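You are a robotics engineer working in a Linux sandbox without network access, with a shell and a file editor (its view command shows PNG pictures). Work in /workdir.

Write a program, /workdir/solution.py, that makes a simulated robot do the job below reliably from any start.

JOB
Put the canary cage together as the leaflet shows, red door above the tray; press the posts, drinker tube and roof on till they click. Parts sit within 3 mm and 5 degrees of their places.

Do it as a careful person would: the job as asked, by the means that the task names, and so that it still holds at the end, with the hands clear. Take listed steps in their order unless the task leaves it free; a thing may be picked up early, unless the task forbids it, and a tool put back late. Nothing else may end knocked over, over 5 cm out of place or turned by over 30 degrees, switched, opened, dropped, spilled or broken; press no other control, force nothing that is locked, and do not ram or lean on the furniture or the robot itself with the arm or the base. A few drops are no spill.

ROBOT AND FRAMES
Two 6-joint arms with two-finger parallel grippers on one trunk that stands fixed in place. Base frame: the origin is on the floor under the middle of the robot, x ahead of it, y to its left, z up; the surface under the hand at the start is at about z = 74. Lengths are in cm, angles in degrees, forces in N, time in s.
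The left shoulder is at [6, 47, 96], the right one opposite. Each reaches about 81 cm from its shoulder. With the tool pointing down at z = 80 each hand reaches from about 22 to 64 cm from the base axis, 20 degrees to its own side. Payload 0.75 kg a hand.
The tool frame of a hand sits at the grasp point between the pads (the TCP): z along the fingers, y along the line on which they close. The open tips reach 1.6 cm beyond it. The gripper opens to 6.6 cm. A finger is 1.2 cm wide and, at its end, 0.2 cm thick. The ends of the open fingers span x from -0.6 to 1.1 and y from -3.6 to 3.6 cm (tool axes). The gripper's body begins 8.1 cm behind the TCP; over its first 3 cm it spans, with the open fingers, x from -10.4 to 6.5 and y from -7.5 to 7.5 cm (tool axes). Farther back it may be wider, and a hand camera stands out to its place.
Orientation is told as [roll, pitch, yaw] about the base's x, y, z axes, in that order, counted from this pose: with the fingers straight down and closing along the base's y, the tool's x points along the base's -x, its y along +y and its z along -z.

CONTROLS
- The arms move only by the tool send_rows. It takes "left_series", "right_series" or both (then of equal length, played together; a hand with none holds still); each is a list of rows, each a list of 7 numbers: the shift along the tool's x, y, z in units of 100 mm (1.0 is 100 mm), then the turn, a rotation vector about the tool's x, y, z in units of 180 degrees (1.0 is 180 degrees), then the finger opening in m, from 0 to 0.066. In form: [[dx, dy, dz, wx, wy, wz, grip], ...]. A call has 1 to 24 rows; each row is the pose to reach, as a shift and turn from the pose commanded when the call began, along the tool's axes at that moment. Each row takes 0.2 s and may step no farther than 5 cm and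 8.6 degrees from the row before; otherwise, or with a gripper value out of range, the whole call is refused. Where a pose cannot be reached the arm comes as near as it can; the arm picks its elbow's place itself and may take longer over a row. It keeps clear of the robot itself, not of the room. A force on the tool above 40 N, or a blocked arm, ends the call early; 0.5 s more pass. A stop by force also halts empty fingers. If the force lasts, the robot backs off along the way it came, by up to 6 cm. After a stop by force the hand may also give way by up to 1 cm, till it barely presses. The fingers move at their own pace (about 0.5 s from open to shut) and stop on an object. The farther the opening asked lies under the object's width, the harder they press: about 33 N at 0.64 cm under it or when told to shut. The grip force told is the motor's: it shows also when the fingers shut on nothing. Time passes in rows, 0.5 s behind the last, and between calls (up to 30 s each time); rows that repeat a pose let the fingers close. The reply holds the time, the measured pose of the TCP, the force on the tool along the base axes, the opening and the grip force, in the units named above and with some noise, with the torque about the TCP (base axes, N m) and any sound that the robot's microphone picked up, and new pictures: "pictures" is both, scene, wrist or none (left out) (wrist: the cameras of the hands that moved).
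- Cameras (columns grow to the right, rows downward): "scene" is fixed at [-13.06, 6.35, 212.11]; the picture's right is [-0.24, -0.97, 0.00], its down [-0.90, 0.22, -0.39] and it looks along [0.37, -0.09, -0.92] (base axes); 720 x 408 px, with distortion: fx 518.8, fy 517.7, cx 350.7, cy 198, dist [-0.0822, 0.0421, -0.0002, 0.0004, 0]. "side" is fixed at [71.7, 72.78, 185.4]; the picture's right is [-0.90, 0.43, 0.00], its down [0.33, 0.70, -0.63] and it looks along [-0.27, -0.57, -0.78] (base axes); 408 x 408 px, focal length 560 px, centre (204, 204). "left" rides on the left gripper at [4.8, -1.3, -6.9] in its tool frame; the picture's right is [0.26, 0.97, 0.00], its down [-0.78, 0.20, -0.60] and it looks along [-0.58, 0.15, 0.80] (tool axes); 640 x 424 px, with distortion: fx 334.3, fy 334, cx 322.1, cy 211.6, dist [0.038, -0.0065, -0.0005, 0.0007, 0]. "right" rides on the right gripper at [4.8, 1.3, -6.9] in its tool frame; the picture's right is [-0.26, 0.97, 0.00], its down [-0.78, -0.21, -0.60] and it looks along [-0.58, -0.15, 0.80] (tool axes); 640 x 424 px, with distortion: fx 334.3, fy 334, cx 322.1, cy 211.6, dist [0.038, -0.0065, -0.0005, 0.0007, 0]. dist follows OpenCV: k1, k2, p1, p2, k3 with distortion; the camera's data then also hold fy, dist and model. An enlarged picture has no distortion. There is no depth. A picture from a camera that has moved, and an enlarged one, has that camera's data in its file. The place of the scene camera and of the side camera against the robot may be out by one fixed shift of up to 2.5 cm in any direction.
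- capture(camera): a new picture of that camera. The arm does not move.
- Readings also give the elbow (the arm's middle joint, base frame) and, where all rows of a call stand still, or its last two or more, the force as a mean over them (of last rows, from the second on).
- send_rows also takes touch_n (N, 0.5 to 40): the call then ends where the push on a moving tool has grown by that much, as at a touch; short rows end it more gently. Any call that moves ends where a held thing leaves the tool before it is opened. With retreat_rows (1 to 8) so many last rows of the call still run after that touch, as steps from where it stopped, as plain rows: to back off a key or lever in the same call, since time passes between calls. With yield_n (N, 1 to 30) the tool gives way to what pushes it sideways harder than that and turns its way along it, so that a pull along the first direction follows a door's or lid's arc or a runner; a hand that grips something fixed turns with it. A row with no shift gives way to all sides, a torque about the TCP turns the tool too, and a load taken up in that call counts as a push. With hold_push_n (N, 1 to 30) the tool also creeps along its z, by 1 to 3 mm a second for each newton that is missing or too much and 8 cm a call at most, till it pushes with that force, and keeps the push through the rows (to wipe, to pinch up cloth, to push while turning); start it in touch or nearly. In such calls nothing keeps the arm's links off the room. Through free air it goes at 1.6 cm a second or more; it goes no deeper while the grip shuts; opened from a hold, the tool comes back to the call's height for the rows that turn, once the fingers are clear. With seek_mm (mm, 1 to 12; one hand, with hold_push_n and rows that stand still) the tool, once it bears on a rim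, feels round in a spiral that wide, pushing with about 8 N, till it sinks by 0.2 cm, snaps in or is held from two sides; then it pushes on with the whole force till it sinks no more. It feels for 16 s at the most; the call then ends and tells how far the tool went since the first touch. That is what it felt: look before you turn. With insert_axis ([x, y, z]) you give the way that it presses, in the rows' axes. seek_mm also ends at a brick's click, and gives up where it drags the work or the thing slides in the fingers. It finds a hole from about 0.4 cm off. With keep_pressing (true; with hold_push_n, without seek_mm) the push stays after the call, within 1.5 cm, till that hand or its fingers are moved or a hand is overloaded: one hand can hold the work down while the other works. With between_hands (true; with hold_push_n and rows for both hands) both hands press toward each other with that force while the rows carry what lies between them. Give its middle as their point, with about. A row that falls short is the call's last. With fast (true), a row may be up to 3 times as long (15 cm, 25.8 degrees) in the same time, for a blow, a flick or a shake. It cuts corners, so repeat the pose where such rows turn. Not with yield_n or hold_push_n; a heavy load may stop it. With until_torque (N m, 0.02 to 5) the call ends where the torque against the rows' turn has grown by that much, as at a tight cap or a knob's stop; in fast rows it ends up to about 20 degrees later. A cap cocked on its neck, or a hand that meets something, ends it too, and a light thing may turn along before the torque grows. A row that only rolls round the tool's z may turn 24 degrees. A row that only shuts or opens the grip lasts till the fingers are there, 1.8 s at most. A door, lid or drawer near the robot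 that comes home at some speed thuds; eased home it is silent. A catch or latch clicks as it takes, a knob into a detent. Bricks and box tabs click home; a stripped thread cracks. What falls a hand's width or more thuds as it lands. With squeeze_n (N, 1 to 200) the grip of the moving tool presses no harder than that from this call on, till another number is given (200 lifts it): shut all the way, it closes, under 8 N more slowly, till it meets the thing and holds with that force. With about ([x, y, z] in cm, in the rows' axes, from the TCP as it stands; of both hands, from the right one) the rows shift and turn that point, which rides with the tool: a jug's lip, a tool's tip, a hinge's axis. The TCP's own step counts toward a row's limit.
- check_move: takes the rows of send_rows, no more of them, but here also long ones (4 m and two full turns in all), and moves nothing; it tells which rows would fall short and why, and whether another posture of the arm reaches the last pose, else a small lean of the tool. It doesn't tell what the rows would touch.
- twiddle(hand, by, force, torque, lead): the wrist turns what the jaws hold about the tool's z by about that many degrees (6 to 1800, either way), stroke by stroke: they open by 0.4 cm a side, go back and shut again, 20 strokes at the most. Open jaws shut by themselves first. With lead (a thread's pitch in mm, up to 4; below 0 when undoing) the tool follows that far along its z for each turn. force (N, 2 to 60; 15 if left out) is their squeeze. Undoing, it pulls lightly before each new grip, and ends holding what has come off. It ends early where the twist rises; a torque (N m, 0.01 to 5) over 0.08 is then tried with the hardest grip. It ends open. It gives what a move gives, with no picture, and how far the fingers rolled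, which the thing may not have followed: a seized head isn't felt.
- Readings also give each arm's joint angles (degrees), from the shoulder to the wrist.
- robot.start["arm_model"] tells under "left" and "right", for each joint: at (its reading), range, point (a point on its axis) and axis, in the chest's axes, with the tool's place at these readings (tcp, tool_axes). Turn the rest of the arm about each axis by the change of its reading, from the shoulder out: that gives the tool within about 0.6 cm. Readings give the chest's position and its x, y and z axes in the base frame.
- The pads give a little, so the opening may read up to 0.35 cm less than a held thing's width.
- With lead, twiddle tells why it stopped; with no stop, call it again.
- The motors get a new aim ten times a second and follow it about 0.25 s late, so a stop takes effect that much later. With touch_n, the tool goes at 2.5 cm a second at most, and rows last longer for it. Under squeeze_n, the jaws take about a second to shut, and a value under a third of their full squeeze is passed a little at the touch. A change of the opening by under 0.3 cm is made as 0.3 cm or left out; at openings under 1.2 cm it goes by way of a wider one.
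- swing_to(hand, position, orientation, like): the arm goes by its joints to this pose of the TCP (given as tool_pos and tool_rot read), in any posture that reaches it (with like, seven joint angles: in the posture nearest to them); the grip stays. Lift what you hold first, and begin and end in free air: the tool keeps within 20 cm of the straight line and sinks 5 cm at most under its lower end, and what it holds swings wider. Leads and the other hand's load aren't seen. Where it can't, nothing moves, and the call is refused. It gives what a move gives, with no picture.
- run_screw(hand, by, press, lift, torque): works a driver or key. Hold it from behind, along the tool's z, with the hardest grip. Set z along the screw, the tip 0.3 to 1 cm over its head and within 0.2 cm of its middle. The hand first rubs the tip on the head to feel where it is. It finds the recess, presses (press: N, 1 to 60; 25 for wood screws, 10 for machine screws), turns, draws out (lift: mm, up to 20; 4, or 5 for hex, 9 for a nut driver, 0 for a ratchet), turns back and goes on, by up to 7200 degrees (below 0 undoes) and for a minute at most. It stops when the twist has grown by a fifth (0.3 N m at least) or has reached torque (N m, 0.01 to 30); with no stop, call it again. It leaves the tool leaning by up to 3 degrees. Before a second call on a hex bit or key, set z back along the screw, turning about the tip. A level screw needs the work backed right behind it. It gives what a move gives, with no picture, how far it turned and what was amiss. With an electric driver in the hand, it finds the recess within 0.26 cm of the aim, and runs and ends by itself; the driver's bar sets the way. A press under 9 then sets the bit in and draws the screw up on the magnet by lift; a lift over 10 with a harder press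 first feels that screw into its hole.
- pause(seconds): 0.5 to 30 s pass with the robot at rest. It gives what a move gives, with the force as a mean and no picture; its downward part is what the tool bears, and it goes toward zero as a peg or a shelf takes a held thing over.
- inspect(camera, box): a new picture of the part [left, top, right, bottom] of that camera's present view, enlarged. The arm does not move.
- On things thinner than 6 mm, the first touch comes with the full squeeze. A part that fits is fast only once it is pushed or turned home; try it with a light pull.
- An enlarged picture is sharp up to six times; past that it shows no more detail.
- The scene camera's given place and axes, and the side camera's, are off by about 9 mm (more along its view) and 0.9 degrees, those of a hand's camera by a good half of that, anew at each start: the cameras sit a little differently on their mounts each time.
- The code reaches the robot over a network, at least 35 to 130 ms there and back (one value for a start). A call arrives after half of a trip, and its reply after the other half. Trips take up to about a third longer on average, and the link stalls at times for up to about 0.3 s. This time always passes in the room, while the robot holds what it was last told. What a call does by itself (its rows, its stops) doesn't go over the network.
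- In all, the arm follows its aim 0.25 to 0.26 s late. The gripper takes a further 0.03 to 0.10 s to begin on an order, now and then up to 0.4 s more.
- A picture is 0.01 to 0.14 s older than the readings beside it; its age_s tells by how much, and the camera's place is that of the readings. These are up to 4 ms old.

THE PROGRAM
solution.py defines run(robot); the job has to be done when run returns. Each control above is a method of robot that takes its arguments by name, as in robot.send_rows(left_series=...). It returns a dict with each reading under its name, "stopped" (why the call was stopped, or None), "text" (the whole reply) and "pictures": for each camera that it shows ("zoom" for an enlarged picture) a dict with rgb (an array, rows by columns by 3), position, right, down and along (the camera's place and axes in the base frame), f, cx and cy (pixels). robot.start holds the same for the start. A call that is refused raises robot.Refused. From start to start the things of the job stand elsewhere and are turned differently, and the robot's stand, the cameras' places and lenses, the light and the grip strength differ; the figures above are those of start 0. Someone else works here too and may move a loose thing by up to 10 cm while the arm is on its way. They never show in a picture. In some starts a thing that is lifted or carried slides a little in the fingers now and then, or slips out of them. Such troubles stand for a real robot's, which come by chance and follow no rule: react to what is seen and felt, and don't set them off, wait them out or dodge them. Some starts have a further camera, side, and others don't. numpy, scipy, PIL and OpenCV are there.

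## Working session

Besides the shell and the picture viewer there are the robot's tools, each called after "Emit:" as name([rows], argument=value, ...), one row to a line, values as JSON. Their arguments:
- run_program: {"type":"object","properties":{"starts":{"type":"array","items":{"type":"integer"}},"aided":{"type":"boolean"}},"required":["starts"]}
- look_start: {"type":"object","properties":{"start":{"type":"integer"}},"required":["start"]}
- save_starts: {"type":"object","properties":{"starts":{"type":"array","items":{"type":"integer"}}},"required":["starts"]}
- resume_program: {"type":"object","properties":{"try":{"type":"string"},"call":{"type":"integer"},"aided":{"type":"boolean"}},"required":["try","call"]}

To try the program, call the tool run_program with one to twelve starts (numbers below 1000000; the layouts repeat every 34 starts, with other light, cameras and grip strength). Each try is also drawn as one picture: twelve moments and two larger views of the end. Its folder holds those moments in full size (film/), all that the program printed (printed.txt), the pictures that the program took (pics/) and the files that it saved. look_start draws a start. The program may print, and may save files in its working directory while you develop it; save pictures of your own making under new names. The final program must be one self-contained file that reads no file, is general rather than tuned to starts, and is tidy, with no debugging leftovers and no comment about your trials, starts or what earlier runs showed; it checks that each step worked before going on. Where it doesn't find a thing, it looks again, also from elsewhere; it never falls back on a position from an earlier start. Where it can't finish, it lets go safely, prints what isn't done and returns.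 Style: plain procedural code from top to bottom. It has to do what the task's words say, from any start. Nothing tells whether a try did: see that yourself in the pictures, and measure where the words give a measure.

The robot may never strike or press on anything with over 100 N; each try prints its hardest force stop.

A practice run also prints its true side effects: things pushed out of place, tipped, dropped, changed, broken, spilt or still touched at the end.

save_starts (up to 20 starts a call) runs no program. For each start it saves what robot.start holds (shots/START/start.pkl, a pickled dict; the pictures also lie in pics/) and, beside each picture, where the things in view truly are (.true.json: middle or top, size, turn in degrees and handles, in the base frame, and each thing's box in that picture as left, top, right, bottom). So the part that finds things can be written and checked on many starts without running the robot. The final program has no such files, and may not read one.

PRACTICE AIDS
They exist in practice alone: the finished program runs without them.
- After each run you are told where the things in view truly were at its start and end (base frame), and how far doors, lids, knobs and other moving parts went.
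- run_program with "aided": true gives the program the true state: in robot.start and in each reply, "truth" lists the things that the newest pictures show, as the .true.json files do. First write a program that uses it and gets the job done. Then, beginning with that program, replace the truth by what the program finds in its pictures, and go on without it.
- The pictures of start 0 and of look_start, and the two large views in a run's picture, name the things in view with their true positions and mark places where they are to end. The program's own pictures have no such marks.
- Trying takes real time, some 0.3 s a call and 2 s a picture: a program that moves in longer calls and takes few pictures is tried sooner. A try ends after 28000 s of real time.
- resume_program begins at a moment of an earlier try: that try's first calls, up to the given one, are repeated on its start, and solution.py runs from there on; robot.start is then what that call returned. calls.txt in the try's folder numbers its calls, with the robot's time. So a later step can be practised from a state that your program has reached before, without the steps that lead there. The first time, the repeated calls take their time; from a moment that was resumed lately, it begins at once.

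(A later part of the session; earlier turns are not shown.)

Emit:
run_program(starts=[12,18,1,13,22,27,30,32,3,7,8,9], aided=true)

```text
start 12: the program ran to its end; ended at 1371 s after 735 calls; force stops 0; side effects: none; picture: runs/031_start12/film.png
truly, at the start (base frame, cm): cage base middle [40.6, -11.8, 76.3], turned 84.0 degrees; dirt tray middle [32.3, 25.1, 75.0], turned -116.0 degrees; floor grille middle [27.6, -35.4, 75.1], turned -98.0 degrees; door panel middle [55.2, 20.5, 81.5], turned -100.0 degrees; clip panel middle [58.2, 20.0, 81.5], turned 80.0 degrees; end panel middle [50.8, 28.6, 81.5], turned -100.0 degrees; end panel middle [48.3, 14.4, 81.5], turned -100.0 degrees; perch middle [37.6, -33.3, 75.8], turned 3.0 degrees; perch middle [41.2, -33.1, 75.8], turned 3.0 degrees; cuttlebone middle [36.3, -48.0, 77.5], turned 4.0 degrees; seed feeder middle [26.7, -49.4, 76.0], turned -133.0 degrees; seed feeder middle [39.5, -55.3, 76.0], turned 6.0 degrees; drinker foot middle [25.4, 6.5, 76.1], turned 122.0 degrees; corner post middle [55.8, -2.7, 83.0], turned -75.0 degrees; corner post middle [57.1, -7.5, 83.0], turned -75.0 degrees; corner post middle [58.3, -12.3, 83.0], turned -75.0 degrees
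truly, at the end (base frame, cm): cage base middle [34.4, -1.7, 76.3], turned -90.0 degrees; dirt tray middle [32.0, -1.7, 75.4], turned -90.0 degrees; floor grille middle [34.4, -1.7, 77.7], turned 90.0 degrees; door panel middle [28.8, -1.6, 85.5], turned -91.0 degrees; clip panel middle [39.6, -1.7, 85.5], turned 90.0 degrees; end panel middle [34.3, -11.7, 85.5], turned 180.0 degrees; end panel middle [34.5, 8.4, 85.5], turned 0.0 degrees; perch middle [34.5, 2.8, 85.6], turned -90.0 degrees; perch middle [34.2, -6.1, 85.6], turned -91.0 degrees; cuttlebone middle [39.5, -1.6, 86.9], turned 90.0 degrees; seed feeder middle [34.5, 9.8, 81.9], turned 180.0 degrees; seed feeder middle [34.3, -13.1, 81.9], turned 0.0 degrees; drinker foot middle [27.6, -8.7, 82.8], turned -91.0 degrees; corner post middle [40.4, 8.3, 85.3], turned -1.0 degrees; corner post middle [40.3, -11.7, 85.3], turned -90.0 degrees; corner post middle [28.4, 8.4, 85.3], turned -1.0 degrees
done 23 cpu 437 rss ['271000']

start 18: the program ran to its end; ended at 1344 s after 685 calls; force stops 0; side effects: none; picture: runs/031_start18/film.png
truly, at the start (base frame, cm): cage base middle [44.1, -16.5, 76.3], turned -83.0 degrees; dirt tray middle [33.3, 16.3, 75.0], turned -80.0 degrees; floor grille middle [28.6, -43.4, 75.1], turned -99.0 degrees; door panel middle [62.7, 15.8, 81.5], turned -123.0 degrees; clip panel middle [65.3, 14.2, 81.5], turned 57.0 degrees; end panel middle [61.7, 25.0, 81.5], turned -123.0 degrees; end panel middle [53.9, 12.9, 81.5], turned -123.0 degrees; perch middle [39.5, -43.2, 75.8], turned 0.0 degrees; perch middle [43.1, -43.2, 75.8], turned 0.0 degrees; cuttlebone middle [34.4, -62.2, 77.5], turned 83.0 degrees; seed feeder middle [29.3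, -24.7, 76.0], turned -21.0 degrees; seed feeder middle [40.9, -70.2, 76.0], turned 88.0 degrees; drinker foot middle [29.4, -3.6, 76.1], turned -146.0 degrees; corner post middle [56.7, -6.0, 83.0], turned -90.0 degrees; corner post middle [56.7, -11.0, 83.0], turned -90.0 degrees; corner post middle [56.7, -16.0, 83.0], turned -90.0 degrees
truly, at the end (base frame, cm): cage base middle [33.4, -2.2, 76.3], turned -90.0 degrees; dirt tray middle [31.1, -2.2, 75.4], turned -90.0 degrees; floor grille middle [33.5, -2.3, 77.7], turned 90.0 degrees; door panel middle [27.9, -2.3, 85.6], turned -90.0 degrees; clip panel middle [38.6, -2.2, 85.5], turned 90.0 degrees; end panel middle [33.4, 7.8, 85.5], turned -180.0 degrees; end panel middle [33.5, -12.3, 85.5], turned -180.0 degrees; perch middle [33.5, 2.3, 85.6], turned -90.0 degrees; perch middle [33.4, -6.7, 85.6], turned -90.0 degrees; cuttlebone middle [38.5, -2.1, 86.9], turned -90.0 degrees; seed feeder middle [33.4, 9.2, 81.9], turned -180.0 degrees; seed feeder middle [33.4, -13.7, 81.9], turned 0.0 degrees; drinker foot middle [26.8, -9.5, 82.8], turned -90.0 degrees; corner post middle [27.5, -12.3, 85.3], turned -89.0 degrees; corner post middle [27.4, 7.7, 85.3], turned 180.0 degrees; corner post middle [39.5, -12.2, 85.3], turned -179.0 degrees
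done 23 cpu 422 rss ['267204']

start 1: the program ran to its end; ended at 753 s after 418 calls; force stops 0; side effects: jaula back is still touched; picture: runs/031_start1/film.png
truly, at the start (base frame, cm): cage base middle [45.5, -13.0, 76.3], turned -94.0 degrees; dirt tray middle [34.9, 25.3, 75.0], turned -102.0 degrees; floor grille middle [29.3, -32.1, 75.1], turned -87.0 degrees; door panel middle [58.8, 19.4, 81.5], turned -107.0 degrees; clip panel middle [61.7, 18.5, 81.5], turned 73.0 degrees; end panel middle [55.4, 28.0, 81.5], turned -107.0 degrees; end panel middle [51.2, 14.2, 81.5], turned -107.0 degrees; perch middle [37.9, -34.0, 75.8], turned 0.0 degrees; perch middle [41.5, -34.0, 75.8], turned 0.0 degrees; cuttlebone middle [26.8, -54.9, 77.5], turned -144.0 degrees; seed feeder middle [25.0, -48.7, 76.0], turned -63.0 degrees; seed feeder middle [41.8, -57.6, 76.0], turned 11.0 degrees; drinker foot middle [32.1, -10.7, 76.1], turned -178.0 degrees; corner post middle [60.0, -1.4, 83.0], turned -98.0 degrees; corner post middle [59.3, -6.4, 83.0], turned -98.0 degrees; corner post middle [58.6, -11.3, 83.0], turned -98.0 degrees
truly, at the end (base frame, cm): cage base middle [34.5, -2.4, 76.3], turned -91.0 degrees; dirt tray middle [32.0, -2.3, 75.4], turned -91.0 degrees; floor grille middle [34.6, -2.3, 77.7], turned 89.0 degrees; door panel middle [57.8, 19.6, 81.5], turned -101.0 degrees; clip panel middle [39.8, -2.3, 101.4], turned 89.0 degrees; end panel middle [53.1, 27.9, 81.5], turned -101.0 degrees; end panel middle [50.5, 13.7, 81.5], turned -101.0 degrees; perch middle [37.9, -34.0, 75.8], turned 0.0 degrees; perch middle [41.5, -34.0, 75.8], turned 0.0 degrees; cuttlebone middle [26.8, -54.9, 77.5], turned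 -144.0 degrees; seed feeder middle [30.4, 29.8, 76.0], turned -126.0 degrees; seed feeder middle [41.8, -57.6, 76.0], turned 11.0 degrees; drinker foot middle [27.8, -26.3, 76.1], turned 159.0 degrees; corner post middle [28.7, 7.7, 85.3], turned -92.0 degrees; corner post middle [28.3, -12.3, 85.3], turned -92.0 degrees; corner post middle [40.6, 7.5, 85.3], turned -91.0 degrees
done 9 cpu 220 rss ['233412']

start 13: the program ran to its end; ended at 1194 s after 613 calls; force stops 0; side effects: none; picture: runs/031_start13/film.png
truly, at the start (base frame, cm): cage base middle [30.8, -1.6, 76.3], turned 55.0 degrees; dirt tray middle [24.1, 33.1, 75.0], turned -90.0 degrees; floor grille middle [22.3, -29.4, 75.1], turned -84.0 degrees; door panel middle [48.6, 33.2, 81.5], turned -104.0 degrees; clip panel middle [51.6, 32.5, 81.5], turned 76.0 degrees; end panel middle [44.8, 41.6, 81.5], turned -104.0 degrees; end panel middle [41.3, 27.7, 81.5], turned -104.0 degrees; perch middle [34.2, -24.0, 75.8], turned -3.0 degrees; perch middle [37.8, -24.1, 75.8], turned -3.0 degrees; cuttlebone middle [49.2, -15.2, 77.5], turned -9.0 degrees; seed feeder middle [24.2, -50.8, 76.0], turned 93.0 degrees; seed feeder middle [31.3, -44.3, 76.0], turned 16.0 degrees; drinker foot middle [29.2, 19.0, 76.1], turned -87.0 degrees; corner post middle [52.7, 6.5, 83.0], turned -94.0 degrees; corner post middle [52.4, 1.5, 83.0], turned -94.0 degrees; corner post middle [52.0, -3.5, 83.0], turned -94.0 degrees
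truly, at the end (base frame, cm): cage base middle [31.7, -2.2, 76.3], turned -90.0 degrees; dirt tray middle [29.2, -2.3, 75.4], turned -90.0 degrees; floor grille middle [31.7, -2.1, 77.7], turned 90.0 degrees; door panel middle [26.1, -2.2, 85.6], turned -90.0 degrees; clip panel middle [36.9, -2.2, 85.5], turned 90.0 degrees; end panel middle [31.7, -12.2, 85.5], turned -180.0 degrees; end panel middle [31.7, 7.9, 85.5], turned 0.0 degrees; perch middle [31.6, 2.4, 85.6], turned -90.0 degrees; perch middle [31.6, -6.7, 85.6], turned -90.0 degrees; cuttlebone middle [36.8, -2.1, 86.9], turned -90.0 degrees; seed feeder middle [31.6, -13.6, 81.9], turned 0.0 degrees; seed feeder middle [31.7, 9.3, 81.9], turned -180.0 degrees; drinker foot middle [25.0, -9.4, 82.8], turned -90.0 degrees; corner post middle [37.7, 7.8, 85.3], turned -1.0 degrees; corner post middle [25.7, -12.2, 85.3], turned -180.0 degrees; corner post middle [25.7, 7.8, 85.3], turned 180.0 degrees
done 23 cpu 356 rss ['257540']

start 22: the program ran to its end; ended at 1102 s after 519 calls; force stops 1, the hardest at 40 N; side effects: jaula perch is still touched; picture: runs/031_start22/film.png
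truly, at the start (base frame, cm): cage base middle [40.0, 5.0, 76.3], turned -90.0 degrees; dirt tray middle [25.7, 29.5, 75.0], turned -88.0 degrees; floor grille middle [21.5, -18.2, 75.1], turned -89.0 degrees; door panel middle [43.6, 40.3, 81.5], turned -89.0 degrees; clip panel middle [46.6, 40.4, 81.5], turned 91.0 degrees; end panel middle [37.7, 47.4, 81.5], turned -89.0 degrees; end panel middle [38.0, 33.0, 81.5], turned -89.0 degrees; perch middle [33.3, -16.6, 75.8], turned -4.0 degrees; perch middle [36.8, -16.8, 75.8], turned -4.0 degrees; cuttlebone middle [28.3, -31.6, 77.5], turned -88.0 degrees; seed feeder middle [23.2, -40.9, 76.0], turned -63.0 degrees; seed feeder middle [22.8, -33.2, 76.0], turned -96.0 degrees; drinker foot middle [65.2, 17.3, 76.1], turned 104.0 degrees; corner post middle [54.5, 14.7, 83.0], turned -95.0 degrees; corner post middle [54.1, 9.7, 83.0], turned -95.0 degrees; corner post middle [53.6, 4.8, 83.0], turned -95.0 degrees
truly, at the end (base frame, cm): cage base middle [34.0, 4.1, 76.3], turned -90.0 degrees; dirt tray middle [31.5, 4.2, 75.4], turned -90.0 degrees; floor grille middle [34.0, 4.1, 77.7], turned 89.0 degrees; door panel middle [28.4, 4.2, 85.5], turned -91.0 degrees; clip panel middle [39.2, 4.1, 85.5], turned 90.0 degrees; end panel middle [33.9, -5.8, 85.5], turned 179.0 degrees; end panel middle [34.1, 14.2, 85.5], turned 180.0 degrees; perch middle [37.8, 7.6, 101.6], turned 0.0 degrees; perch middle [36.9, -19.4, 75.8], turned -1.0 degrees; cuttlebone middle [28.3, -31.6, 77.5], turned -88.0 degrees; seed feeder middle [23.2, -40.9, 76.0], turned -63.0 degrees; seed feeder middle [29.7, 28.1, 76.0], turned -128.0 degrees; drinker foot middle [65.2, 17.3, 76.1], turned 104.0 degrees; corner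 post middle [39.9, -5.9, 85.3], turned -91.0 degrees; corner post middle [40.0, 14.1, 85.3], turned -1.0 degrees; corner post middle [28.0, 14.2, 85.3], turned -180.0 degrees
done 14 cpu 405 rss ['265584']

start 27: the program ran to its end; ended at 969 s after 514 calls; force stops 0; side effects: none; picture: runs/031_start27/film.png
truly, at the start (base frame, cm): cage base middle [34.8, -14.0, 76.3], turned -16.0 degrees; dirt tray middle [26.2, 18.2, 75.0], turned -81.0 degrees; floor grille middle [21.4, -36.1, 75.1], turned -91.0 degrees; door panel middle [50.2, 21.4, 81.5], turned -108.0 degrees; clip panel middle [53.1, 20.5, 81.5], turned 72.0 degrees; end panel middle [47.0, 30.1, 81.5], turned -108.0 degrees; end panel middle [42.5, 16.4, 81.5], turned -108.0 degrees; perch middle [33.2, -34.4, 75.8], turned 8.0 degrees; perch middle [36.8, -33.9, 75.8], turned 8.0 degrees; cuttlebone middle [24.8, -60.3, 77.5], turned 30.0 degrees; seed feeder middle [23.6, -52.3, 76.0], turned 8.0 degrees; seed feeder middle [35.3, -59.1, 76.0], turned 178.0 degrees; drinker foot middle [24.1, 3.5, 76.1], turned 164.0 degrees; corner post middle [56.6, 2.7, 83.0], turned -96.0 degrees; corner post middle [56.0, -2.3, 83.0], turned -96.0 degrees; corner post middle [55.5, -7.2, 83.0], turned -96.0 degrees
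truly, at the end (base frame, cm): cage base middle [33.3, -3.7, 76.3], turned -91.0 degrees; dirt tray middle [30.9, -3.6, 75.4], turned -91.0 degrees; floor grille middle [33.2, -3.8, 77.7], turned -91.0 degrees; door panel middle [50.2, 21.4, 81.5], turned -108.0 degrees; clip panel middle [53.1, 21.3, 81.5], turned 72.0 degrees; end panel middle [47.0, 30.1, 81.5], turned -108.0 degrees; end panel middle [42.5, 16.4, 81.5], turned -108.0 degrees; perch middle [33.2, -34.4, 75.8], turned 8.0 degrees; perch middle [36.8, -33.9, 75.8], turned 8.0 degrees; cuttlebone middle [24.8, -60.3, 77.5], turned 30.0 degrees; seed feeder middle [29.7, 28.0, 76.0], turned -129.0 degrees; seed feeder middle [35.3, -59.1, 76.0], turned 178.0 degrees; drinker foot middle [37.7, 30.3, 76.1], turned -20.0 degrees; corner post middle [27.2, -13.6, 85.3], turned 179.0 degrees; corner post middle [27.4, 6.4, 85.3], turned -90.0 degrees; corner post middle [39.4, 6.2, 85.3], turned -1.0 degrees
done 9 cpu 379 rss ['345520']

start 30: the program ran to its end; ended at 922 s after 482 calls; force stops 0; side effects: none; picture: runs/031_start30/film.png
truly, at the start (base frame, cm): cage base middle [39.6, 3.8, 76.3], turned -92.0 degrees; dirt tray middle [25.8, 33.3, 75.0], turned -91.0 degrees; floor grille middle [23.7, -2.2, 75.1], turned 90.0 degrees; door panel middle [48.9, 31.4, 81.5], turned -102.0 degrees; clip panel middle [51.9, 30.8, 81.5], turned 78.0 degrees; end panel middle [44.7, 39.6, 81.5], turned -102.0 degrees; end panel middle [41.8, 25.5, 81.5], turned -102.0 degrees; perch middle [32.2, -28.4, 75.8], turned 3.0 degrees; perch middle [35.8, -28.2, 75.8], turned 3.0 degrees; cuttlebone middle [36.7, -12.4, 77.5], turned 6.0 degrees; seed feeder middle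 [29.7, -47.6, 76.0], turned 63.0 degrees; seed feeder middle [46.4, -49.0, 76.0], turned -68.0 degrees; drinker foot middle [53.1, 10.9, 76.1], turned -153.0 degrees; corner post middle [55.4, 3.6, 83.0], turned -95.0 degrees; corner post middle [54.9, -1.3, 83.0], turned -95.0 degrees; corner post middle [54.5, -6.3, 83.0], turned -95.0 degrees
truly, at the end (base frame, cm): cage base middle [33.9, -2.0, 76.3], turned -90.0 degrees; dirt tray middle [31.6, -2.1, 75.4], turned -90.0 degrees; floor grille middle [34.0, -2.0, 77.7], turned 90.0 degrees; door panel middle [28.3, -1.9, 85.5], turned -90.0 degrees; clip panel middle [39.1, -2.0, 85.5], turned 90.0 degrees; end panel middle [34.0, -12.0, 85.5], turned 180.0 degrees; end panel middle [34.0, 8.0, 85.5], turned 180.0 degrees; perch middle [33.8, -6.5, 85.6], turned -90.0 degrees; perch middle [34.0, 2.6, 85.6], turned -90.0 degrees; cuttlebone middle [23.7, -21.0, 74.5], turned 179.0 degrees; seed feeder middle [29.5, 32.0, 76.0], turned -122.0 degrees; seed feeder middle [46.4, -49.0, 76.0], turned -68.0 degrees; drinker foot middle [53.1, 10.9, 76.1], turned -153.0 degrees; corner post middle [28.0, 8.0, 85.3], turned 180.0 degrees; corner post middle [27.9, -12.0, 85.3], turned -179.0 degrees; corner post middle [39.9, -12.0, 85.3], turned -179.0 degrees
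done 16 cpu 298 rss ['262652']

start 32: the program ran to its end; ended at 674 s after 369 calls; force stops 0; side effects: jaula back is still touched; picture: runs/031_start32/film.png
truly, at the start (base frame, cm): cage base middle [40.5, -1.0, 76.3], turned -83.0 degrees; dirt tray middle [29.8, 26.6, 75.0], turned -91.0 degrees; floor grille middle [27.4, -27.0, 75.1], turned -84.0 degrees; door panel middle [48.7, 32.7, 81.5], turned -91.0 degrees; clip panel middle [51.8, 32.6, 81.5], turned 89.0 degrees; end panel middle [43.1, 40.0, 81.5], turned -91.0 degrees; end panel middle [42.8, 25.6, 81.5], turned -91.0 degrees; perch middle [40.6, -23.5, 75.8], turned 1.0 degrees; perch middle [44.2, -23.4, 75.8], turned 1.0 degrees; cuttlebone middle [43.5, -49.3, 77.5], turned -11.0 degrees; seed feeder middle [34.2, -50.0, 76.0], turned 171.0 degrees; seed feeder middle [43.6, -41.4, 76.0], turned 135.0 degrees; drinker foot middle [69.0, 24.5, 76.1], turned -90.0 degrees; corner post middle [60.7, 7.3, 83.0], turned -96.0 degrees; corner post middle [60.1, 2.3, 83.0], turned -96.0 degrees; corner post middle [59.6, -2.6, 83.0], turned -96.0 degrees
truly, at the end (base frame, cm): cage base middle [34.3, -2.0, 76.3], turned -88.0 degrees; dirt tray middle [31.9, -2.0, 75.4], turned -88.0 degrees; floor grille middle [34.3, -1.9, 77.7], turned 92.0 degrees; door panel middle [48.7, 32.6, 81.5], turned -91.0 degrees; clip panel middle [39.5, -1.7, 101.4], turned 92.0 degrees; end panel middle [43.1, 40.0, 81.5], turned -91.0 degrees; end panel middle [42.8, 25.6, 81.5], turned -91.0 degrees; perch middle [40.6, -23.5, 75.8], turned 1.0 degrees; perch middle [44.2, -23.4, 75.8], turned 1.0 degrees; cuttlebone middle [43.5, -49.3, 77.5], turned -11.0 degrees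; seed feeder middle [34.2, -50.0, 76.0], turned 171.0 degrees; seed feeder middle [30.3, 30.0, 76.0], turned -125.0 degrees; drinker foot middle [69.0, 24.5, 76.1], turned -90.0 degrees; corner post middle [39.9, 8.2, 85.3], turned -89.0 degrees; corner post middle [27.9, 7.8, 85.3], turned -177.0 degrees; corner post middle [28.7, -12.2, 85.3], turned -87.0 degrees
done 9 cpu 217 rss ['232396']

start 3: the program ran to its end; ended at 152 s after 64 calls; force stops 0; side effects: none; picture: runs/031_start3/film.png
truly, at the start (base frame, cm): cage base middle [40.8, -7.1, 76.3], turned 83.0 degrees; dirt tray middle [25.0, 21.1, 75.0], turned -92.0 degrees; floor grille middle [22.9, -21.9, 75.1], turned -84.0 degrees; door panel middle [52.4, 24.6, 81.5], turned -66.0 degrees; clip panel middle [55.2, 25.9, 81.5], turned 114.0 degrees; end panel middle [44.2, 28.8, 81.5], turned -66.0 degrees; end panel middle [50.1, 15.7, 81.5], turned -66.0 degrees; perch middle [32.0, -31.8, 75.8], turned 2.0 degrees; perch middle [35.6, -31.7, 75.8], turned 2.0 degrees; cuttlebone middle [42.6, -51.2, 77.5], turned -85.0 degrees; seed feeder middle [24.4, -39.4, 76.0], turned 25.0 degrees; seed feeder middle [25.0, -56.2, 76.0], turned -96.0 degrees; drinker foot middle [24.3, -2.8, 76.1], turned -14.0 degrees; corner post middle [56.3, 1.1, 83.0], turned -96.0 degrees; corner post middle [55.8, -3.9, 83.0], turned -96.0 degrees; corner post middle [55.3, -8.9, 83.0], turned -96.0 degrees
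truly, at the end (base frame, cm): cage base middle [40.8, -7.1, 76.3], turned 83.0 degrees; dirt tray middle [25.0, 21.1, 75.0], turned -92.0 degrees; floor grille middle [20.9, -16.3, 75.1], turned -84.0 degrees; door panel middle [52.4, 24.6, 81.5], turned -66.0 degrees; clip panel middle [55.2, 25.9, 81.5], turned 114.0 degrees; end panel middle [44.2, 28.8, 81.5], turned -66.0 degrees; end panel middle [50.1, 15.7, 81.5], turned -66.0 degrees; perch middle [32.0, -31.8, 75.8], turned 2.0 degrees; perch middle [35.6, -31.7, 75.8], turned 2.0 degrees; cuttlebone middle [42.6, -51.2, 77.5], turned -85.0 degrees; seed feeder middle [24.4, -39.4, 76.0], turned 25.0 degrees; seed feeder middle [25.0, -56.2, 76.0], turned -96.0 degrees; drinker foot middle [24.3, -2.8, 76.1], turned -14.0 degrees; corner post middle [56.3, 1.1, 83.0], turned -96.0 degrees; corner post middle [55.8, -3.9, 83.0], turned -96.0 degrees; corner post middle [55.3, -8.9, 83.0], turned -96.0 degrees
done 1 cpu 96 rss ['232060']

start 7: the program ran to its end; ended at 1267 s after 663 calls; force stops 0; side effects: none; picture: runs/031_start7/film.png
truly, at the start (base frame, cm): cage base middle [45.7, -2.2, 76.3], turned -96.0 degrees; dirt tray middle [35.5, 33.8, 75.0], turned -91.0 degrees; floor grille middle [34.2, -28.1, 75.1], turned -90.0 degrees; door panel middle [54.1, 28.8, 81.5], turned -93.0 degrees; clip panel middle [57.1, 28.6, 81.5], turned 87.0 degrees; end panel middle [48.7, 36.3, 81.5], turned -93.0 degrees; end panel middle [47.9, 21.9, 81.5], turned -93.0 degrees; perch middle [42.4, -23.7, 75.8], turned 1.0 degrees; perch middle [46.0, -23.7, 75.8], turned 1.0 degrees; cuttlebone middle [51.3, -44.0, 77.5], turned 83.0 degrees; seed feeder middle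 [40.0, -42.8, 76.0], turned -166.0 degrees; seed feeder middle [40.5, -55.6, 76.0], turned 35.0 degrees; drinker foot middle [31.8, 13.9, 76.1], turned -106.0 degrees; corner post middle [58.9, 10.1, 83.0], turned -82.0 degrees; corner post middle [59.6, 5.2, 83.0], turned -82.0 degrees; corner post middle [60.3, 0.2, 83.0], turned -82.0 degrees
truly, at the end (base frame, cm): cage base middle [33.1, -1.3, 76.3], turned -91.0 degrees; dirt tray middle [30.6, -1.2, 75.4], turned -90.0 degrees; floor grille middle [33.1, -1.3, 77.7], turned 89.0 degrees; door panel middle [27.5, -1.3, 85.6], turned -91.0 degrees; clip panel middle [38.3, -1.4, 85.5], turned 89.0 degrees; end panel middle [32.9, -11.3, 85.5], turned 180.0 degrees; end panel middle [33.2, 8.7, 85.5], turned 179.0 degrees; perch middle [33.0, 3.1, 85.6], turned -90.0 degrees; perch middle [32.9, -5.8, 85.6], turned -90.0 degrees; cuttlebone middle [38.1, -1.3, 86.9], turned -91.0 degrees; seed feeder middle [33.2, 10.1, 81.9], turned 179.0 degrees; seed feeder middle [32.9, -12.7, 81.9], turned 0.0 degrees; drinker foot middle [26.2, -8.4, 82.8], turned -91.0 degrees; corner post middle [38.9, -11.4, 85.3], turned 179.0 degrees; corner post middle [26.9, -11.2, 85.3], turned -90.0 degrees; corner post middle [27.2, 8.8, 85.3], turned -90.0 degrees
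done 23 cpu 407 rss ['269520']

start 8: the program ran to its end; ended at 1172 s after 595 calls; force stops 0; side effects: none; picture: runs/031_start8/film.png
truly, at the start (base frame, cm): cage base middle [45.7, -11.7, 76.3], turned 94.0 degrees; dirt tray middle [31.5, 16.9, 75.0], turned 90.0 degrees; floor grille middle [28.5, -33.9, 75.1], turned -91.0 degrees; door panel middle [52.4, 22.6, 81.5], turned -100.0 degrees; clip panel middle [55.4, 22.0, 81.5], turned 80.0 degrees; end panel middle [48.0, 30.6, 81.5], turned -100.0 degrees; end panel middle [45.5, 16.4, 81.5], turned -100.0 degrees; perch middle [37.6, -32.6, 75.8], turned 1.0 degrees; perch middle [41.2, -32.6, 75.8], turned 1.0 degrees; cuttlebone middle [36.0, -56.0, 77.5], turned -136.0 degrees; seed feeder middle [29.9, -63.2, 76.0], turned -179.0 degrees; seed feeder middle [36.5, -49.7, 76.0], turned -90.0 degrees; drinker foot middle [30.3, -14.0, 76.1], turned -67.0 degrees; corner post middle [59.5, -1.8, 83.0], turned -85.0 degrees; corner post middle [59.9, -6.8, 83.0], turned -85.0 degrees; corner post middle [60.4, -11.7, 83.0], turned -85.0 degrees
truly, at the end (base frame, cm): cage base middle [34.6, -2.3, 76.3], turned -99.0 degrees; dirt tray middle [32.1, -2.0, 75.4], turned -99.0 degrees; floor grille middle [34.5, -2.3, 77.7], turned -99.0 degrees; door panel middle [29.1, -1.4, 85.5], turned -99.0 degrees; clip panel middle [39.7, -3.2, 85.5], turned 81.0 degrees; end panel middle [33.0, -12.2, 85.5], turned 171.0 degrees; end panel middle [36.3, 7.6, 85.5], turned 171.0 degrees; perch middle [33.9, -6.8, 85.6], turned -100.0 degrees; perch middle [35.2, 2.1, 85.6], turned -100.0 degrees; cuttlebone middle [39.7, -3.1, 86.9], turned 81.0 degrees; seed feeder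 middle [29.9, -63.2, 76.0], turned -179.0 degrees; seed feeder middle [36.5, 9.0, 81.9], turned 171.0 degrees; drinker foot middle [26.9, -8.1, 82.8], turned -99.0 degrees; corner post middle [27.0, -11.2, 85.3], turned -10.0 degrees; corner post middle [38.9, -13.1, 85.3], turned -99.0 degrees; corner post middle [42.1, 6.6, 85.3], turned -10.0 degrees
done 19 cpu 383 rss ['287456']

start 9: the program ran to its end; ended at 1308 s after 676 calls; force stops 0; side effects: none; picture: runs/031_start9/film.png
truly, at the start (base frame, cm): cage base middle [51.3, -0.5, 76.3], turned -91.0 degrees; dirt tray middle [35.8, 27.3, 75.0], turned -104.0 degrees; floor grille middle [33.4, -22.9, 75.1], turned -86.0 degrees; door panel middle [57.1, 33.3, 81.5], turned -84.0 degrees; clip panel middle [60.2, 33.6, 81.5], turned 96.0 degrees; end panel middle [50.7, 39.9, 81.5], turned -84.0 degrees; end panel middle [52.1, 25.6, 81.5], turned -84.0 degrees; perch middle [43.5, -24.2, 75.8], turned -3.0 degrees; perch middle [47.1, -24.4, 75.8], turned -3.0 degrees; cuttlebone middle [42.9, -47.9, 77.5], turned 174.0 degrees; seed feeder middle [36.2, -38.2, 76.0], turned 101.0 degrees; seed feeder middle [52.7, -47.2, 76.0], turned -49.0 degrees; drinker foot middle [36.1, 8.4, 76.1], turned -168.0 degrees; corner post middle [65.0, 1.4, 83.0], turned -88.0 degrees; corner post middle [65.2, -3.6, 83.0], turned -88.0 degrees; corner post middle [65.4, -8.6, 83.0], turned -88.0 degrees
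truly, at the end (base frame, cm): cage base middle [34.3, -1.6, 76.3], turned -89.0 degrees; dirt tray middle [31.9, -1.7, 75.4], turned -89.0 degrees; floor grille middle [34.2, -1.6, 77.7], turned 91.0 degrees; door panel middle [28.7, -1.7, 85.6], turned -89.0 degrees; clip panel middle [39.5, -1.6, 85.5], turned 91.0 degrees; end panel middle [34.4, -11.6, 85.5], turned -179.0 degrees; end panel middle [34.1, 8.4, 85.5], turned -179.0 degrees; perch middle [34.1, 2.9, 85.6], turned 91.0 degrees; perch middle [34.2, -6.1, 85.6], turned -89.0 degrees; cuttlebone middle [39.4, -1.5, 86.9], turned -89.0 degrees; seed feeder middle [34.2, 9.8, 81.9], turned -179.0 degrees; seed feeder middle [34.3, -13.0, 81.9], turned 1.0 degrees; drinker foot middle [27.7, -8.8, 82.8], turned -89.0 degrees; corner post middle [28.2, 8.3, 85.3], turned -89.0 degrees; corner post middle [28.4, -11.7, 85.3], turned -179.0 degrees; corner post middle [40.2, 8.5, 85.3], turned 1.0 degrees
done 23 cpu 383 rss ['264436']
```

```bash
cd /workdir/runs; for s in 12 18 13 7 9 1 32 22 27 30 3 8; do echo "== $s"; awk '/^ *[0-9.]+ /{t=$1} /trying again|^[A-Za-z.]*(Error|Trouble|Astray|OutOfReach)|stopped:/{print "  " t, substr($0,1,110)}' 031_start$s/out.txt | sed 's/; trying again//'; done
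```

```text
== 12
  687.0 clip panel: the clip panel does not slide down
== 18
== 13
== 7
== 9
== 1
  663.3 clip panel: the clip panel does not slide down
  689.7 clip panel: the clip panel does not slide down
  709.3 clip panel: the clip panel does not slide down
  732.8 clip panel: the clip panel does not slide down
  753.1 dv.Trouble: the clip panel does not slide down
== 32
  589.1 clip panel: the clip panel does not slide down
  614.9 clip panel: the clip panel does not slide down
  633.7 clip panel: the clip panel does not slide down
  654.6 clip panel: the clip panel does not slide down
  674.5 dv.Trouble: the clip panel does not slide down
== 22
  256.7 tray: the tray is not in its place
  672.5 end panel: no clear way for the right arm
  717.7  717.7 right stopped: ['stops so far: 1, the hardest at 40 N', 'stopped in row 6 (right hand): the force on th
  717.7 end panel: the right arm was stopped on its way
  734.6  734.6 right stopped: ['chest axes: [[1.0, 0.0, 0.0], [0.0, 1.0, 0.0], [0.0, 0.0, 1.0]]', 'stops so far: 1, th
  734.6 end panel: the right arm was stopped on its way
  855.6 end panel: the end panel does not slide down
  883.6 end panel: the end panel 2 is not where it was
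  995.9 perch: the right arm can't follow the line
  1051.1 perch: no clear way for the right arm
  1083.0 perch: the left arm can't follow the line
  1087.5 perch: the arms can't bring the perch to its place
  1087.5 dv.OutOfReach: the arms can't bring the perch to its place
== 27
  692.6  692.6 left stopped: ['chest axes: [[1.0, 0.0, 0.0], [0.0, 1.0, 0.0], [0.0, 0.0, 1.0]]', 'stopped in row 4 (le
  694.1 clip panel: the clip panel has slipped out of the fingers
  763.4 clip panel: the clip panel was not found
  830.0 clip panel: the clip panel was not found
  898.1 clip panel: the clip panel was not found
  968.6 dv.Trouble: the clip panel was not found
== 30
  903.6 cuttlebone: the arms can't bring the cuttlebone to its place
  917.7 cuttlebone: the arms can't bring the cuttlebone to its place
  917.7 cuttlebone: the arms can't bring the cuttlebone to its place
  917.7 cuttlebone: the arms can't bring the cuttlebone to its place
  917.7 dv.OutOfReach: the arms can't bring the cuttlebone to its place
== 3
  104.8 grille: the arms can't bring the grille to its place
  115.6 grille: the arms can't bring the grille to its place
  115.6 grille: the arms can't bring the grille to its place
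  115.6 grille: the arms can't bring the grille to its place
  115.6 dv.OutOfReach: the arms can't bring the grille to its place
== 8
  1152.2 feeder: the arms can't bring the feeder to its place
  1168.5 feeder: the arms can't bring the feeder to its place
  1168.5 feeder: the arms can't bring the feeder to its place
  1168.5 feeder: the arms can't bring the feeder to its place
  1168.5 dv.OutOfReach: the arms can't bring the feeder to its place
```

```bash
cd /workdir/dev; wc -l src/*.py; ls /workdir/runs | tail -15; cat lg.sh
```

```text
   237 src/a_geom.py
   145 src/b_shapes.py
   208 src/c_vision.py
    86 src/d_arm.py
   124 src/e_belief.py
   266 src/f_motion.py
   212 src/g_look.py
   257 src/h_survey.py
   301 src/i_plan.py
   163 src/j_hands.py
   195 src/k_sites.py
   289 src/l_seat.py
   154 src/m_run.py
  2637 total
028_start112
029_start25
030_start12
031_start1
031_start12
031_start13
031_start18
031_start22
031_start27
031_start3
031_start30
031_start32
031_start7
031_start8
031_start9
#!/bin/bash
# lg.sh run from-regex [exclude]
d=$(ls -d /workdir/runs/$1* | head -1)
awk -v p="$2" '$0~p{f=1} f' $d/out.txt | grep -vE "^    [a-z{~^]|^    +[~^]|Traceback|votes|${3:-zzzz}" | sed -E 's/np\.(float64|int64)\(([^)]*)\)/\2/g; s/([0-9]\.[0-9]{2})[0-9]+/\1/g; s/ +/ /g; s/ camera//; s/File "\/workdir\/dev\/(src\/)?//' | cut -c1-${W:-170}
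```

```bash
cd /workdir/dev; cat src/l_seat.py
```

```text
# ---------------------------------------------------------------- seating a part
# A job names a part, its hand, and its seat on a host (the base, or the foot); a step is a pose against that seat.

# The points of a part that have to meet their place, how much each axis of the seat matters, and how closely (cm).
FITS = {"grille": ([(x, y, 0) for x in (-8.9, 8.9) for y in (-5.1, 5.1)], (1, 1, 0.5), 0.13),
        "tray": ([(-8.3, 7.4, 0.7), (8.3, 7.4, 0.7)], (0.8, 0.3, 1), 0.1), "post": ([(0, 0, -1.7)], (1, 1, 0.4), 0.06),
        "clip panel": ([(-9.5, 0, 0), (9.5, 0, 0)], (1, 1, 0.3), 0.1), "door panel": ([(-9.5, 0, 0), (9.5, 0, 0)], (1, 1, 0.3), 0.1),
        "end panel": ([(-5.5, 0, 0), (5.5, 0, 0)], (1, 1, 0.3), 0.1), "perch": ([(0, -5.6, 0), (0, 5.6, 0)], (0.6, 1, 0.4), 0.1),
        "cuttlebone": ([(0, 0, -3.5)], (0.6, 1, 0.4), 0.1), "foot": ([(0, 2.1, 1.6), (0, 3.8, 3)], (1, 1, 0.6), 0.08),
        "feeder": ([(-1.6, 1.7, 3), (1.6, 1.7, 3)], (1, 1, 0.5), 0.09), "tube": ([(0, 0, 0)], (1, 1, 0.4), 0.06),
        "roof": ([(x, y, 0) for x in (-10, 10) for y in (-6, 6)], (1, 1, 0.4), 0.08)}


def seat_of(job):
    return pose_of(job.host) @ job.seat


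def tool_for(job, step):
    return seat_of(job) @ step @ job.twin @ inv(things[job.name]["pose"])


def step_of(job):
    return inv(seat_of(job)) @ pose_of(job.name) @ inv(job.twin)


def lead(job, step, pace=1.0, free=False):
    """Takes the part to a step. Gives how far from it the part's tips stay, along the seat's axes."""
    if not slide(job.hand, tool_for(job, step), pace, free=free):
        raise Trouble(f"the {job.kind} was stopped")
    tips = FITS[job.kind][0]
    miss = (apply(step_of(job), tips) - apply(step, tips)).mean(0)
    log("  lead", step[:3, 3], "miss", miss, "force", arms[job.hand]["force"], "width", arms[job.hand]["width"], true_error(job.name))
    return miss


def see_held(job):
    """Sees how the held part lies against its host, and gives whether it showed."""
    tips, weights, tolerance = FITS[job.kind]
    spots = apply(pose_of(job.name) @ inv(job.twin), tips)
    radius = norm(spots - spots.mean(0), axis=1).max() * 0.7 + 5
    axes = np.diag(weights) @ seat_of(job)[:3, :3].T
    seen = measure([job.name, job.host, "base"], job.host, spots, radius, tolerance, [OTHER[job.hand]], axes, 5)
    for name in (job.name, "base"):
        if seen[name].count(False) > 1 and True not in seen[name]:
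            raise Astray(name)
    return True in seen[job.name]


def line_up(job, step):
    """Brings the held part closely to a step."""
    tips, weights, tolerance = FITS[job.kind]
    see_held(job)
    lead(job, step, free=True)
    settle(job.hand, tool_for(job, step), 1.2 * tolerance, apply(things[job.name]["pose"] @ inv(job.twin), tips),
           np.diag(weights) @ seat_of(job)[:3, :3].T)


def clicked():
    return "snap" in state.heard or "click" in state.heard


def press_home(job):
    """Presses the part straight down, harder each time, till it clicks; what slides in the fingers is followed up."""
    for _ in range(2):
        aside = np.zeros(3)
        for force in (14, 21, 27, 33):
            path = line_to(job.hand, tool_for(job, shift(*aside)), 0.4)
            give = give_for(job.hand, np.array([0, 0, -force]), seat_of(job)[:3, 3])
            done = follow(job.hand, path + path[-1:] * 2, False, give, 2)
            log("  press", force, step_of(job)[:3, 3], "force", arms[job.hand]["force"], state.heard)
            aside[:2] = np.clip(aside[:2] - 0.6 * apply(step_of(job), FITS[job.kind][0]).mean(0)[:2], -0.3, 0.3)
            if clicked() and (job.kind != "roof" or force > 30) or not done:
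                break
        follow(job.hand, [joints_now(job.hand)] * 2, False)
        if clicked():
            return
        loosen(job.name, 0.4, 3)
        see_held(job)
    raise Trouble(f"the {job.kind} does not click")


def enter(job, above, inside):
    """Lines the part up over an opening and lowers it in; where it meets the rim, it goes up and looks again."""
    for _ in range(4):
        line_up(job, above)
        if lead(job, inside, 0.3)[2] < 0.45:
            return
        lead(job, shift(z=0.5) @ above)
        loosen(job.name, 0.15, 1.5)
        loosen("base", (0.15, 0.15, 0), (0, 0, 0.6))
    raise Trouble(f"the {job.kind} does not go in")


def lay_grille(job):
    """The grille goes down tilted, one corner first and into the base's corner; the walls then guide its edges."""
    enter(job, job.way[1], job.way[2])
    loosen("base", (0.3, 0.3, 0), (0, 0, 1))
    lead(job, shift(*step_of(job)[:2, 3], -0.1), 0.4)


def start_tray(job):
    lead(job, shift(0, -13.6, 0.9), free=True)
    line_up(job, shift(0, -13.1, 0.17))
    lead(job, shift(0, -11, 0.15), 0.4)
    lead(job, shift(0, -8.2, -0.15), 0.6)


def push(name, ways):
    """Pushes a part with shut fingers along the best of some ways, and draws the hand back."""
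    _, hand, way = best_push(name, ways)
    if hand is None:
        raise Trouble(f"the {name} can't be pushed home")
    way = inv(pose_of("base")) @ way
    reserve(hand, pose_of("base") @ way)
    arms[hand]["grip"] = 0.0
    go_to(hand, pose_of("base") @ way[0])
    sight(take_picture(hand), "base")
    slide(hand, pose_of("base") @ way[1], 1.0)
    measure(["base"], hand, [(pose_of("base") @ way[2])[:3, 3]], 12, 0.12, (), pose_of("base")[:3, 1:3].T, 2)
    settle(hand, pose_of("base") @ way[1], 0.15, tries=2)
    slide(hand, pose_of("base") @ way[2], 0.5, free=False)
    log("pushed", name, (inv(pose_of("base")) @ pose_of(hand) - way[2])[:3, 3], arms[hand]["force"])
    for back in ((0, -1.2, 0.4), (0, -2.5, 5)):
        slide(hand, pose_of("base") @ shift(*back) @ way[2], 1.0, free=False)
    arms[hand]["needs"] = []
    loosen("base", (0.3, 0.4, 0), (0, 0, 1.5))


def tray_out():
    """Sees how far the tray stands out of its place: about where it is thought to be, or else all along its slot."""
    home = SEATS["tray"][0]
    for pose, within in ((things["tray"]["pose"], 0.8), (home @ shift(y=-4), 3)):
        put_thing("tray", "base", pose, spread((0.1, within, 0.06), 0.4))
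        knob, along = apply(pose_of("tray"), [(0, -6.4, 1)]), pose_of("base")[:3, 1:2].T
        if True in measure(["tray", "base"], "base", knob, 10 + within, 0.07, HANDS, along)["tray"]:
            log("tray out", home[1, 3] - things["tray"]["pose"][1, 3], true_error("tray"))
            return home[1, 3] - things["tray"]["pose"][1, 3]
    raise Astray("tray")


def close_tray():
    """Pushes the tray in by its knob, till the base gives way a little, and looks whether it is home."""
    for _ in range(4):
        out = tray_out()
        if out < 0.17:
            return
        push("tray", tray_pushes(pose_of("base"), out))
        put_thing("tray", "base", SEATS["tray"][0], spread(0.2, 0.4))
    raise Trouble("the tray is not home")


def right_cuttlebone():
    """The cuttlebone is let go leaning; a push on its top, as far as the wires, stands it upright."""
    push("cuttlebone", pushes(pose_of("base"), [(0, 1.8, 21), (0, 3, 14.9), (0, 5, 14.9)]))


def set_post(job):
    enter(job, shift(z=2.1), shift(z=0.8))
    press_home(job)


def slide_panel(job):
    """Slides a panel down between its posts; where it binds, it is eased up and sent down again."""
    enter(job, shift(z=15.6), shift(z=12.8))
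    for depth in (0.2, 0.5, 0.8):
        high = lead(job, shift(z=-depth), 1.0)[2] - depth
        if high < 0.25:
            return
        lead(job, shift(z=high + 1))
    raise Trouble(f"the {job.kind} does not slide down")


def lower_into_cage(job):
    line_up(job, job.way[0])
    for step in job.way[1:-2]:
        lead(job, step, 1.0, free=True)
    line_up(job, job.way[-2])
    lead(job, job.way[-1], 0.4)


def centre(hand, name, seat):
    """Moves a held part that hangs in a window sideways, to the window's middle."""
    axis = (pose_of("base") @ seat)[:3, 0]
    measure([name, "base"], "base", [centre_of(name)], 7, 0.05, [OTHER[hand]], axis[None], 3)
    for _ in range(4):
        off = (centre_of(name) - (pose_of("base") @ seat)[:3, 3]) @ axis
        log("  centre", name, "%.2f" % off, true_error(name))
        if abs(off) < 0.06:
            return
        slide(hand, shift(*-off * axis) @ pose_of(hand), 0.3, free=False)


def hang(job):
    """The part goes in till it meets the panel, and down along it. A look shows whether its hook is behind the sill."""
    tips = FITS[job.kind][0]
    for more in (0.25, 0.35, 0.5):
        line_up(job, job.way[0])
        lead(job, shift(y=more) @ job.way[1], 0.4)
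        lead(job, shift(0, more - 0.1, 0.05), 0.3)
        loosen(job.name, 0.12, (4, 1, 2), shift(*middle_of(SHAPES[job.kind])))
        loosen("base", (more, more, 0), (0, 0, 1))
        seen = see_held(job)
        miss = (apply(step_of(job), tips) - tips).mean(0)
        log("  hung", seen, miss, true_error(job.name))
        if seen and miss[1] > -0.35 and miss[2] < 0.45:
            return centre(job.hand, job.name, job.seat)
        withdraw(job)
    raise Trouble(f"the {job.kind} does not hook on")


def press_tube(job):
    """The press shifts the foot in its window, so the tube then brings it back to the middle."""
    enter(job, shift(z=1.2), shift(z=0.3))
    press_home(job)
    put_thing("foot", job.hand, inv(pose_of(job.hand)) @ pose_of("foot"), spread(0.2, 2))
    try:
        slide(job.hand, shift(z=0.3) @ pose_of(job.hand), 0.3, free=False)
        centre(job.hand, "foot", SEATS["foot"][0])
    finally:
        put_thing("foot", "base", SEATS["foot"][0], spread(0.2, 2))


def press_roof(job):
    enter(job, shift(z=1.5), shift(z=0.4))
    press_home(job)


SEATING = {"grille": lay_grille, "tray": start_tray, "post": set_post, "clip panel": slide_panel, "door panel": slide_panel,
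           "end panel": slide_panel, "perch": lower_into_cage, "cuttlebone": lower_into_cage, "foot": hang, "feeder": hang,
           "tube": press_tube, "roof": press_roof}


def is_seated(job):
    """Looks whether a part that has been let go sits in its place; if it seems not to, takes a closer look."""
    corners = SHAPES[job.kind]["corners"]
    for tolerance in (0.16, 0.08):
        spots = apply(pose_of(job.name), [corners.min(0), corners.max(0)])
        seen = measure([job.name, job.host, "base"], job.host, spots, size_of(job.name) + 1, tolerance, HANDS)[job.name]
        off = norm(apply(step_of(job), corners) - corners, axis=1).max()
        log("seated?", job.name, seen, "off %.2f" % off, untwist(step_of(job)) * [1, 1, 1, 57, 57, 57], true_error(job.name))
        if True in seen and off < 0.6:
            return True
        loosen(job.name, 0.4, 3, shift(*middle_of(SHAPES[job.kind])))
    return False


def withdraw(job):
    """Takes the held part back from where it is to the start of its way."""
    for step in job.way[::-1]:
        if norm(step[:3, 3]) > norm(step_of(job)[:3, 3]) + 0.3:
            slide(job.hand, tool_for(job, step), 1.0, free=False)


def fit(name, seat):
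    """Fetches a part, seats it and lets go of it. A click shows that it is home, or else a look."""
    kind = kind_of(name)
    host = "foot" if kind == "tube" else "base"
    routes = routes_to(kind, seat)
    begun = [np.less(gap(pose_of(host) @ route[-1], pose_of(name)), (4, 20)).all() for route in routes]
    hand, route = fetch(name, routes[begun] if any(begun) else routes, host)
    twin = inv(seat @ WAYS[kind][0][-1]) @ route[-1]
    job = SimpleNamespace(name=name, kind=kind, hand=hand, host=host, seat=seat, twin=twin, way=inv(seat) @ route @ inv(twin))
    checkpoint("held " + name)
    reserve(hand, [tool_for(job, step) for step in job.way])
    if any(begun):
        withdraw(job)
    go_to(hand, tool_for(job, job.way[0]))
    loosen("base", (0.05, 0.05, 0), (0, 0, 0.2))
    sight(take_picture(hand), "base")
    state.heard = ""
    try:
        SEATING[kind](job)
    except Trouble:
        if not has_lost(hand):
            withdraw(job)
        raise
    loosen("base", (0.15, 0.15, 0), (0, 0, 0.6))
    put_thing(name, host, route[-1] if kind == "tray" else seat @ twin, spread(0.25, 2, shift(*middle_of(SHAPES[kind]))))
    let_go(hand, name)
    if kind == "cuttlebone":
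        right_cuttlebone()
    if not (tray_out() < 10.5 if kind == "tray" else kind in ("post", "tube", "roof") or is_seated(job)):
        raise Trouble(f"the {kind} is not in its place")
    state.seated[name] = seat @ twin
    if kind == "post" or "panel" in kind:
        things["base"]["shape"] = SHAPES["base"] = combine(SHAPES["base"], SHAPES[kind], seat @ twin)
        forget(name)
```

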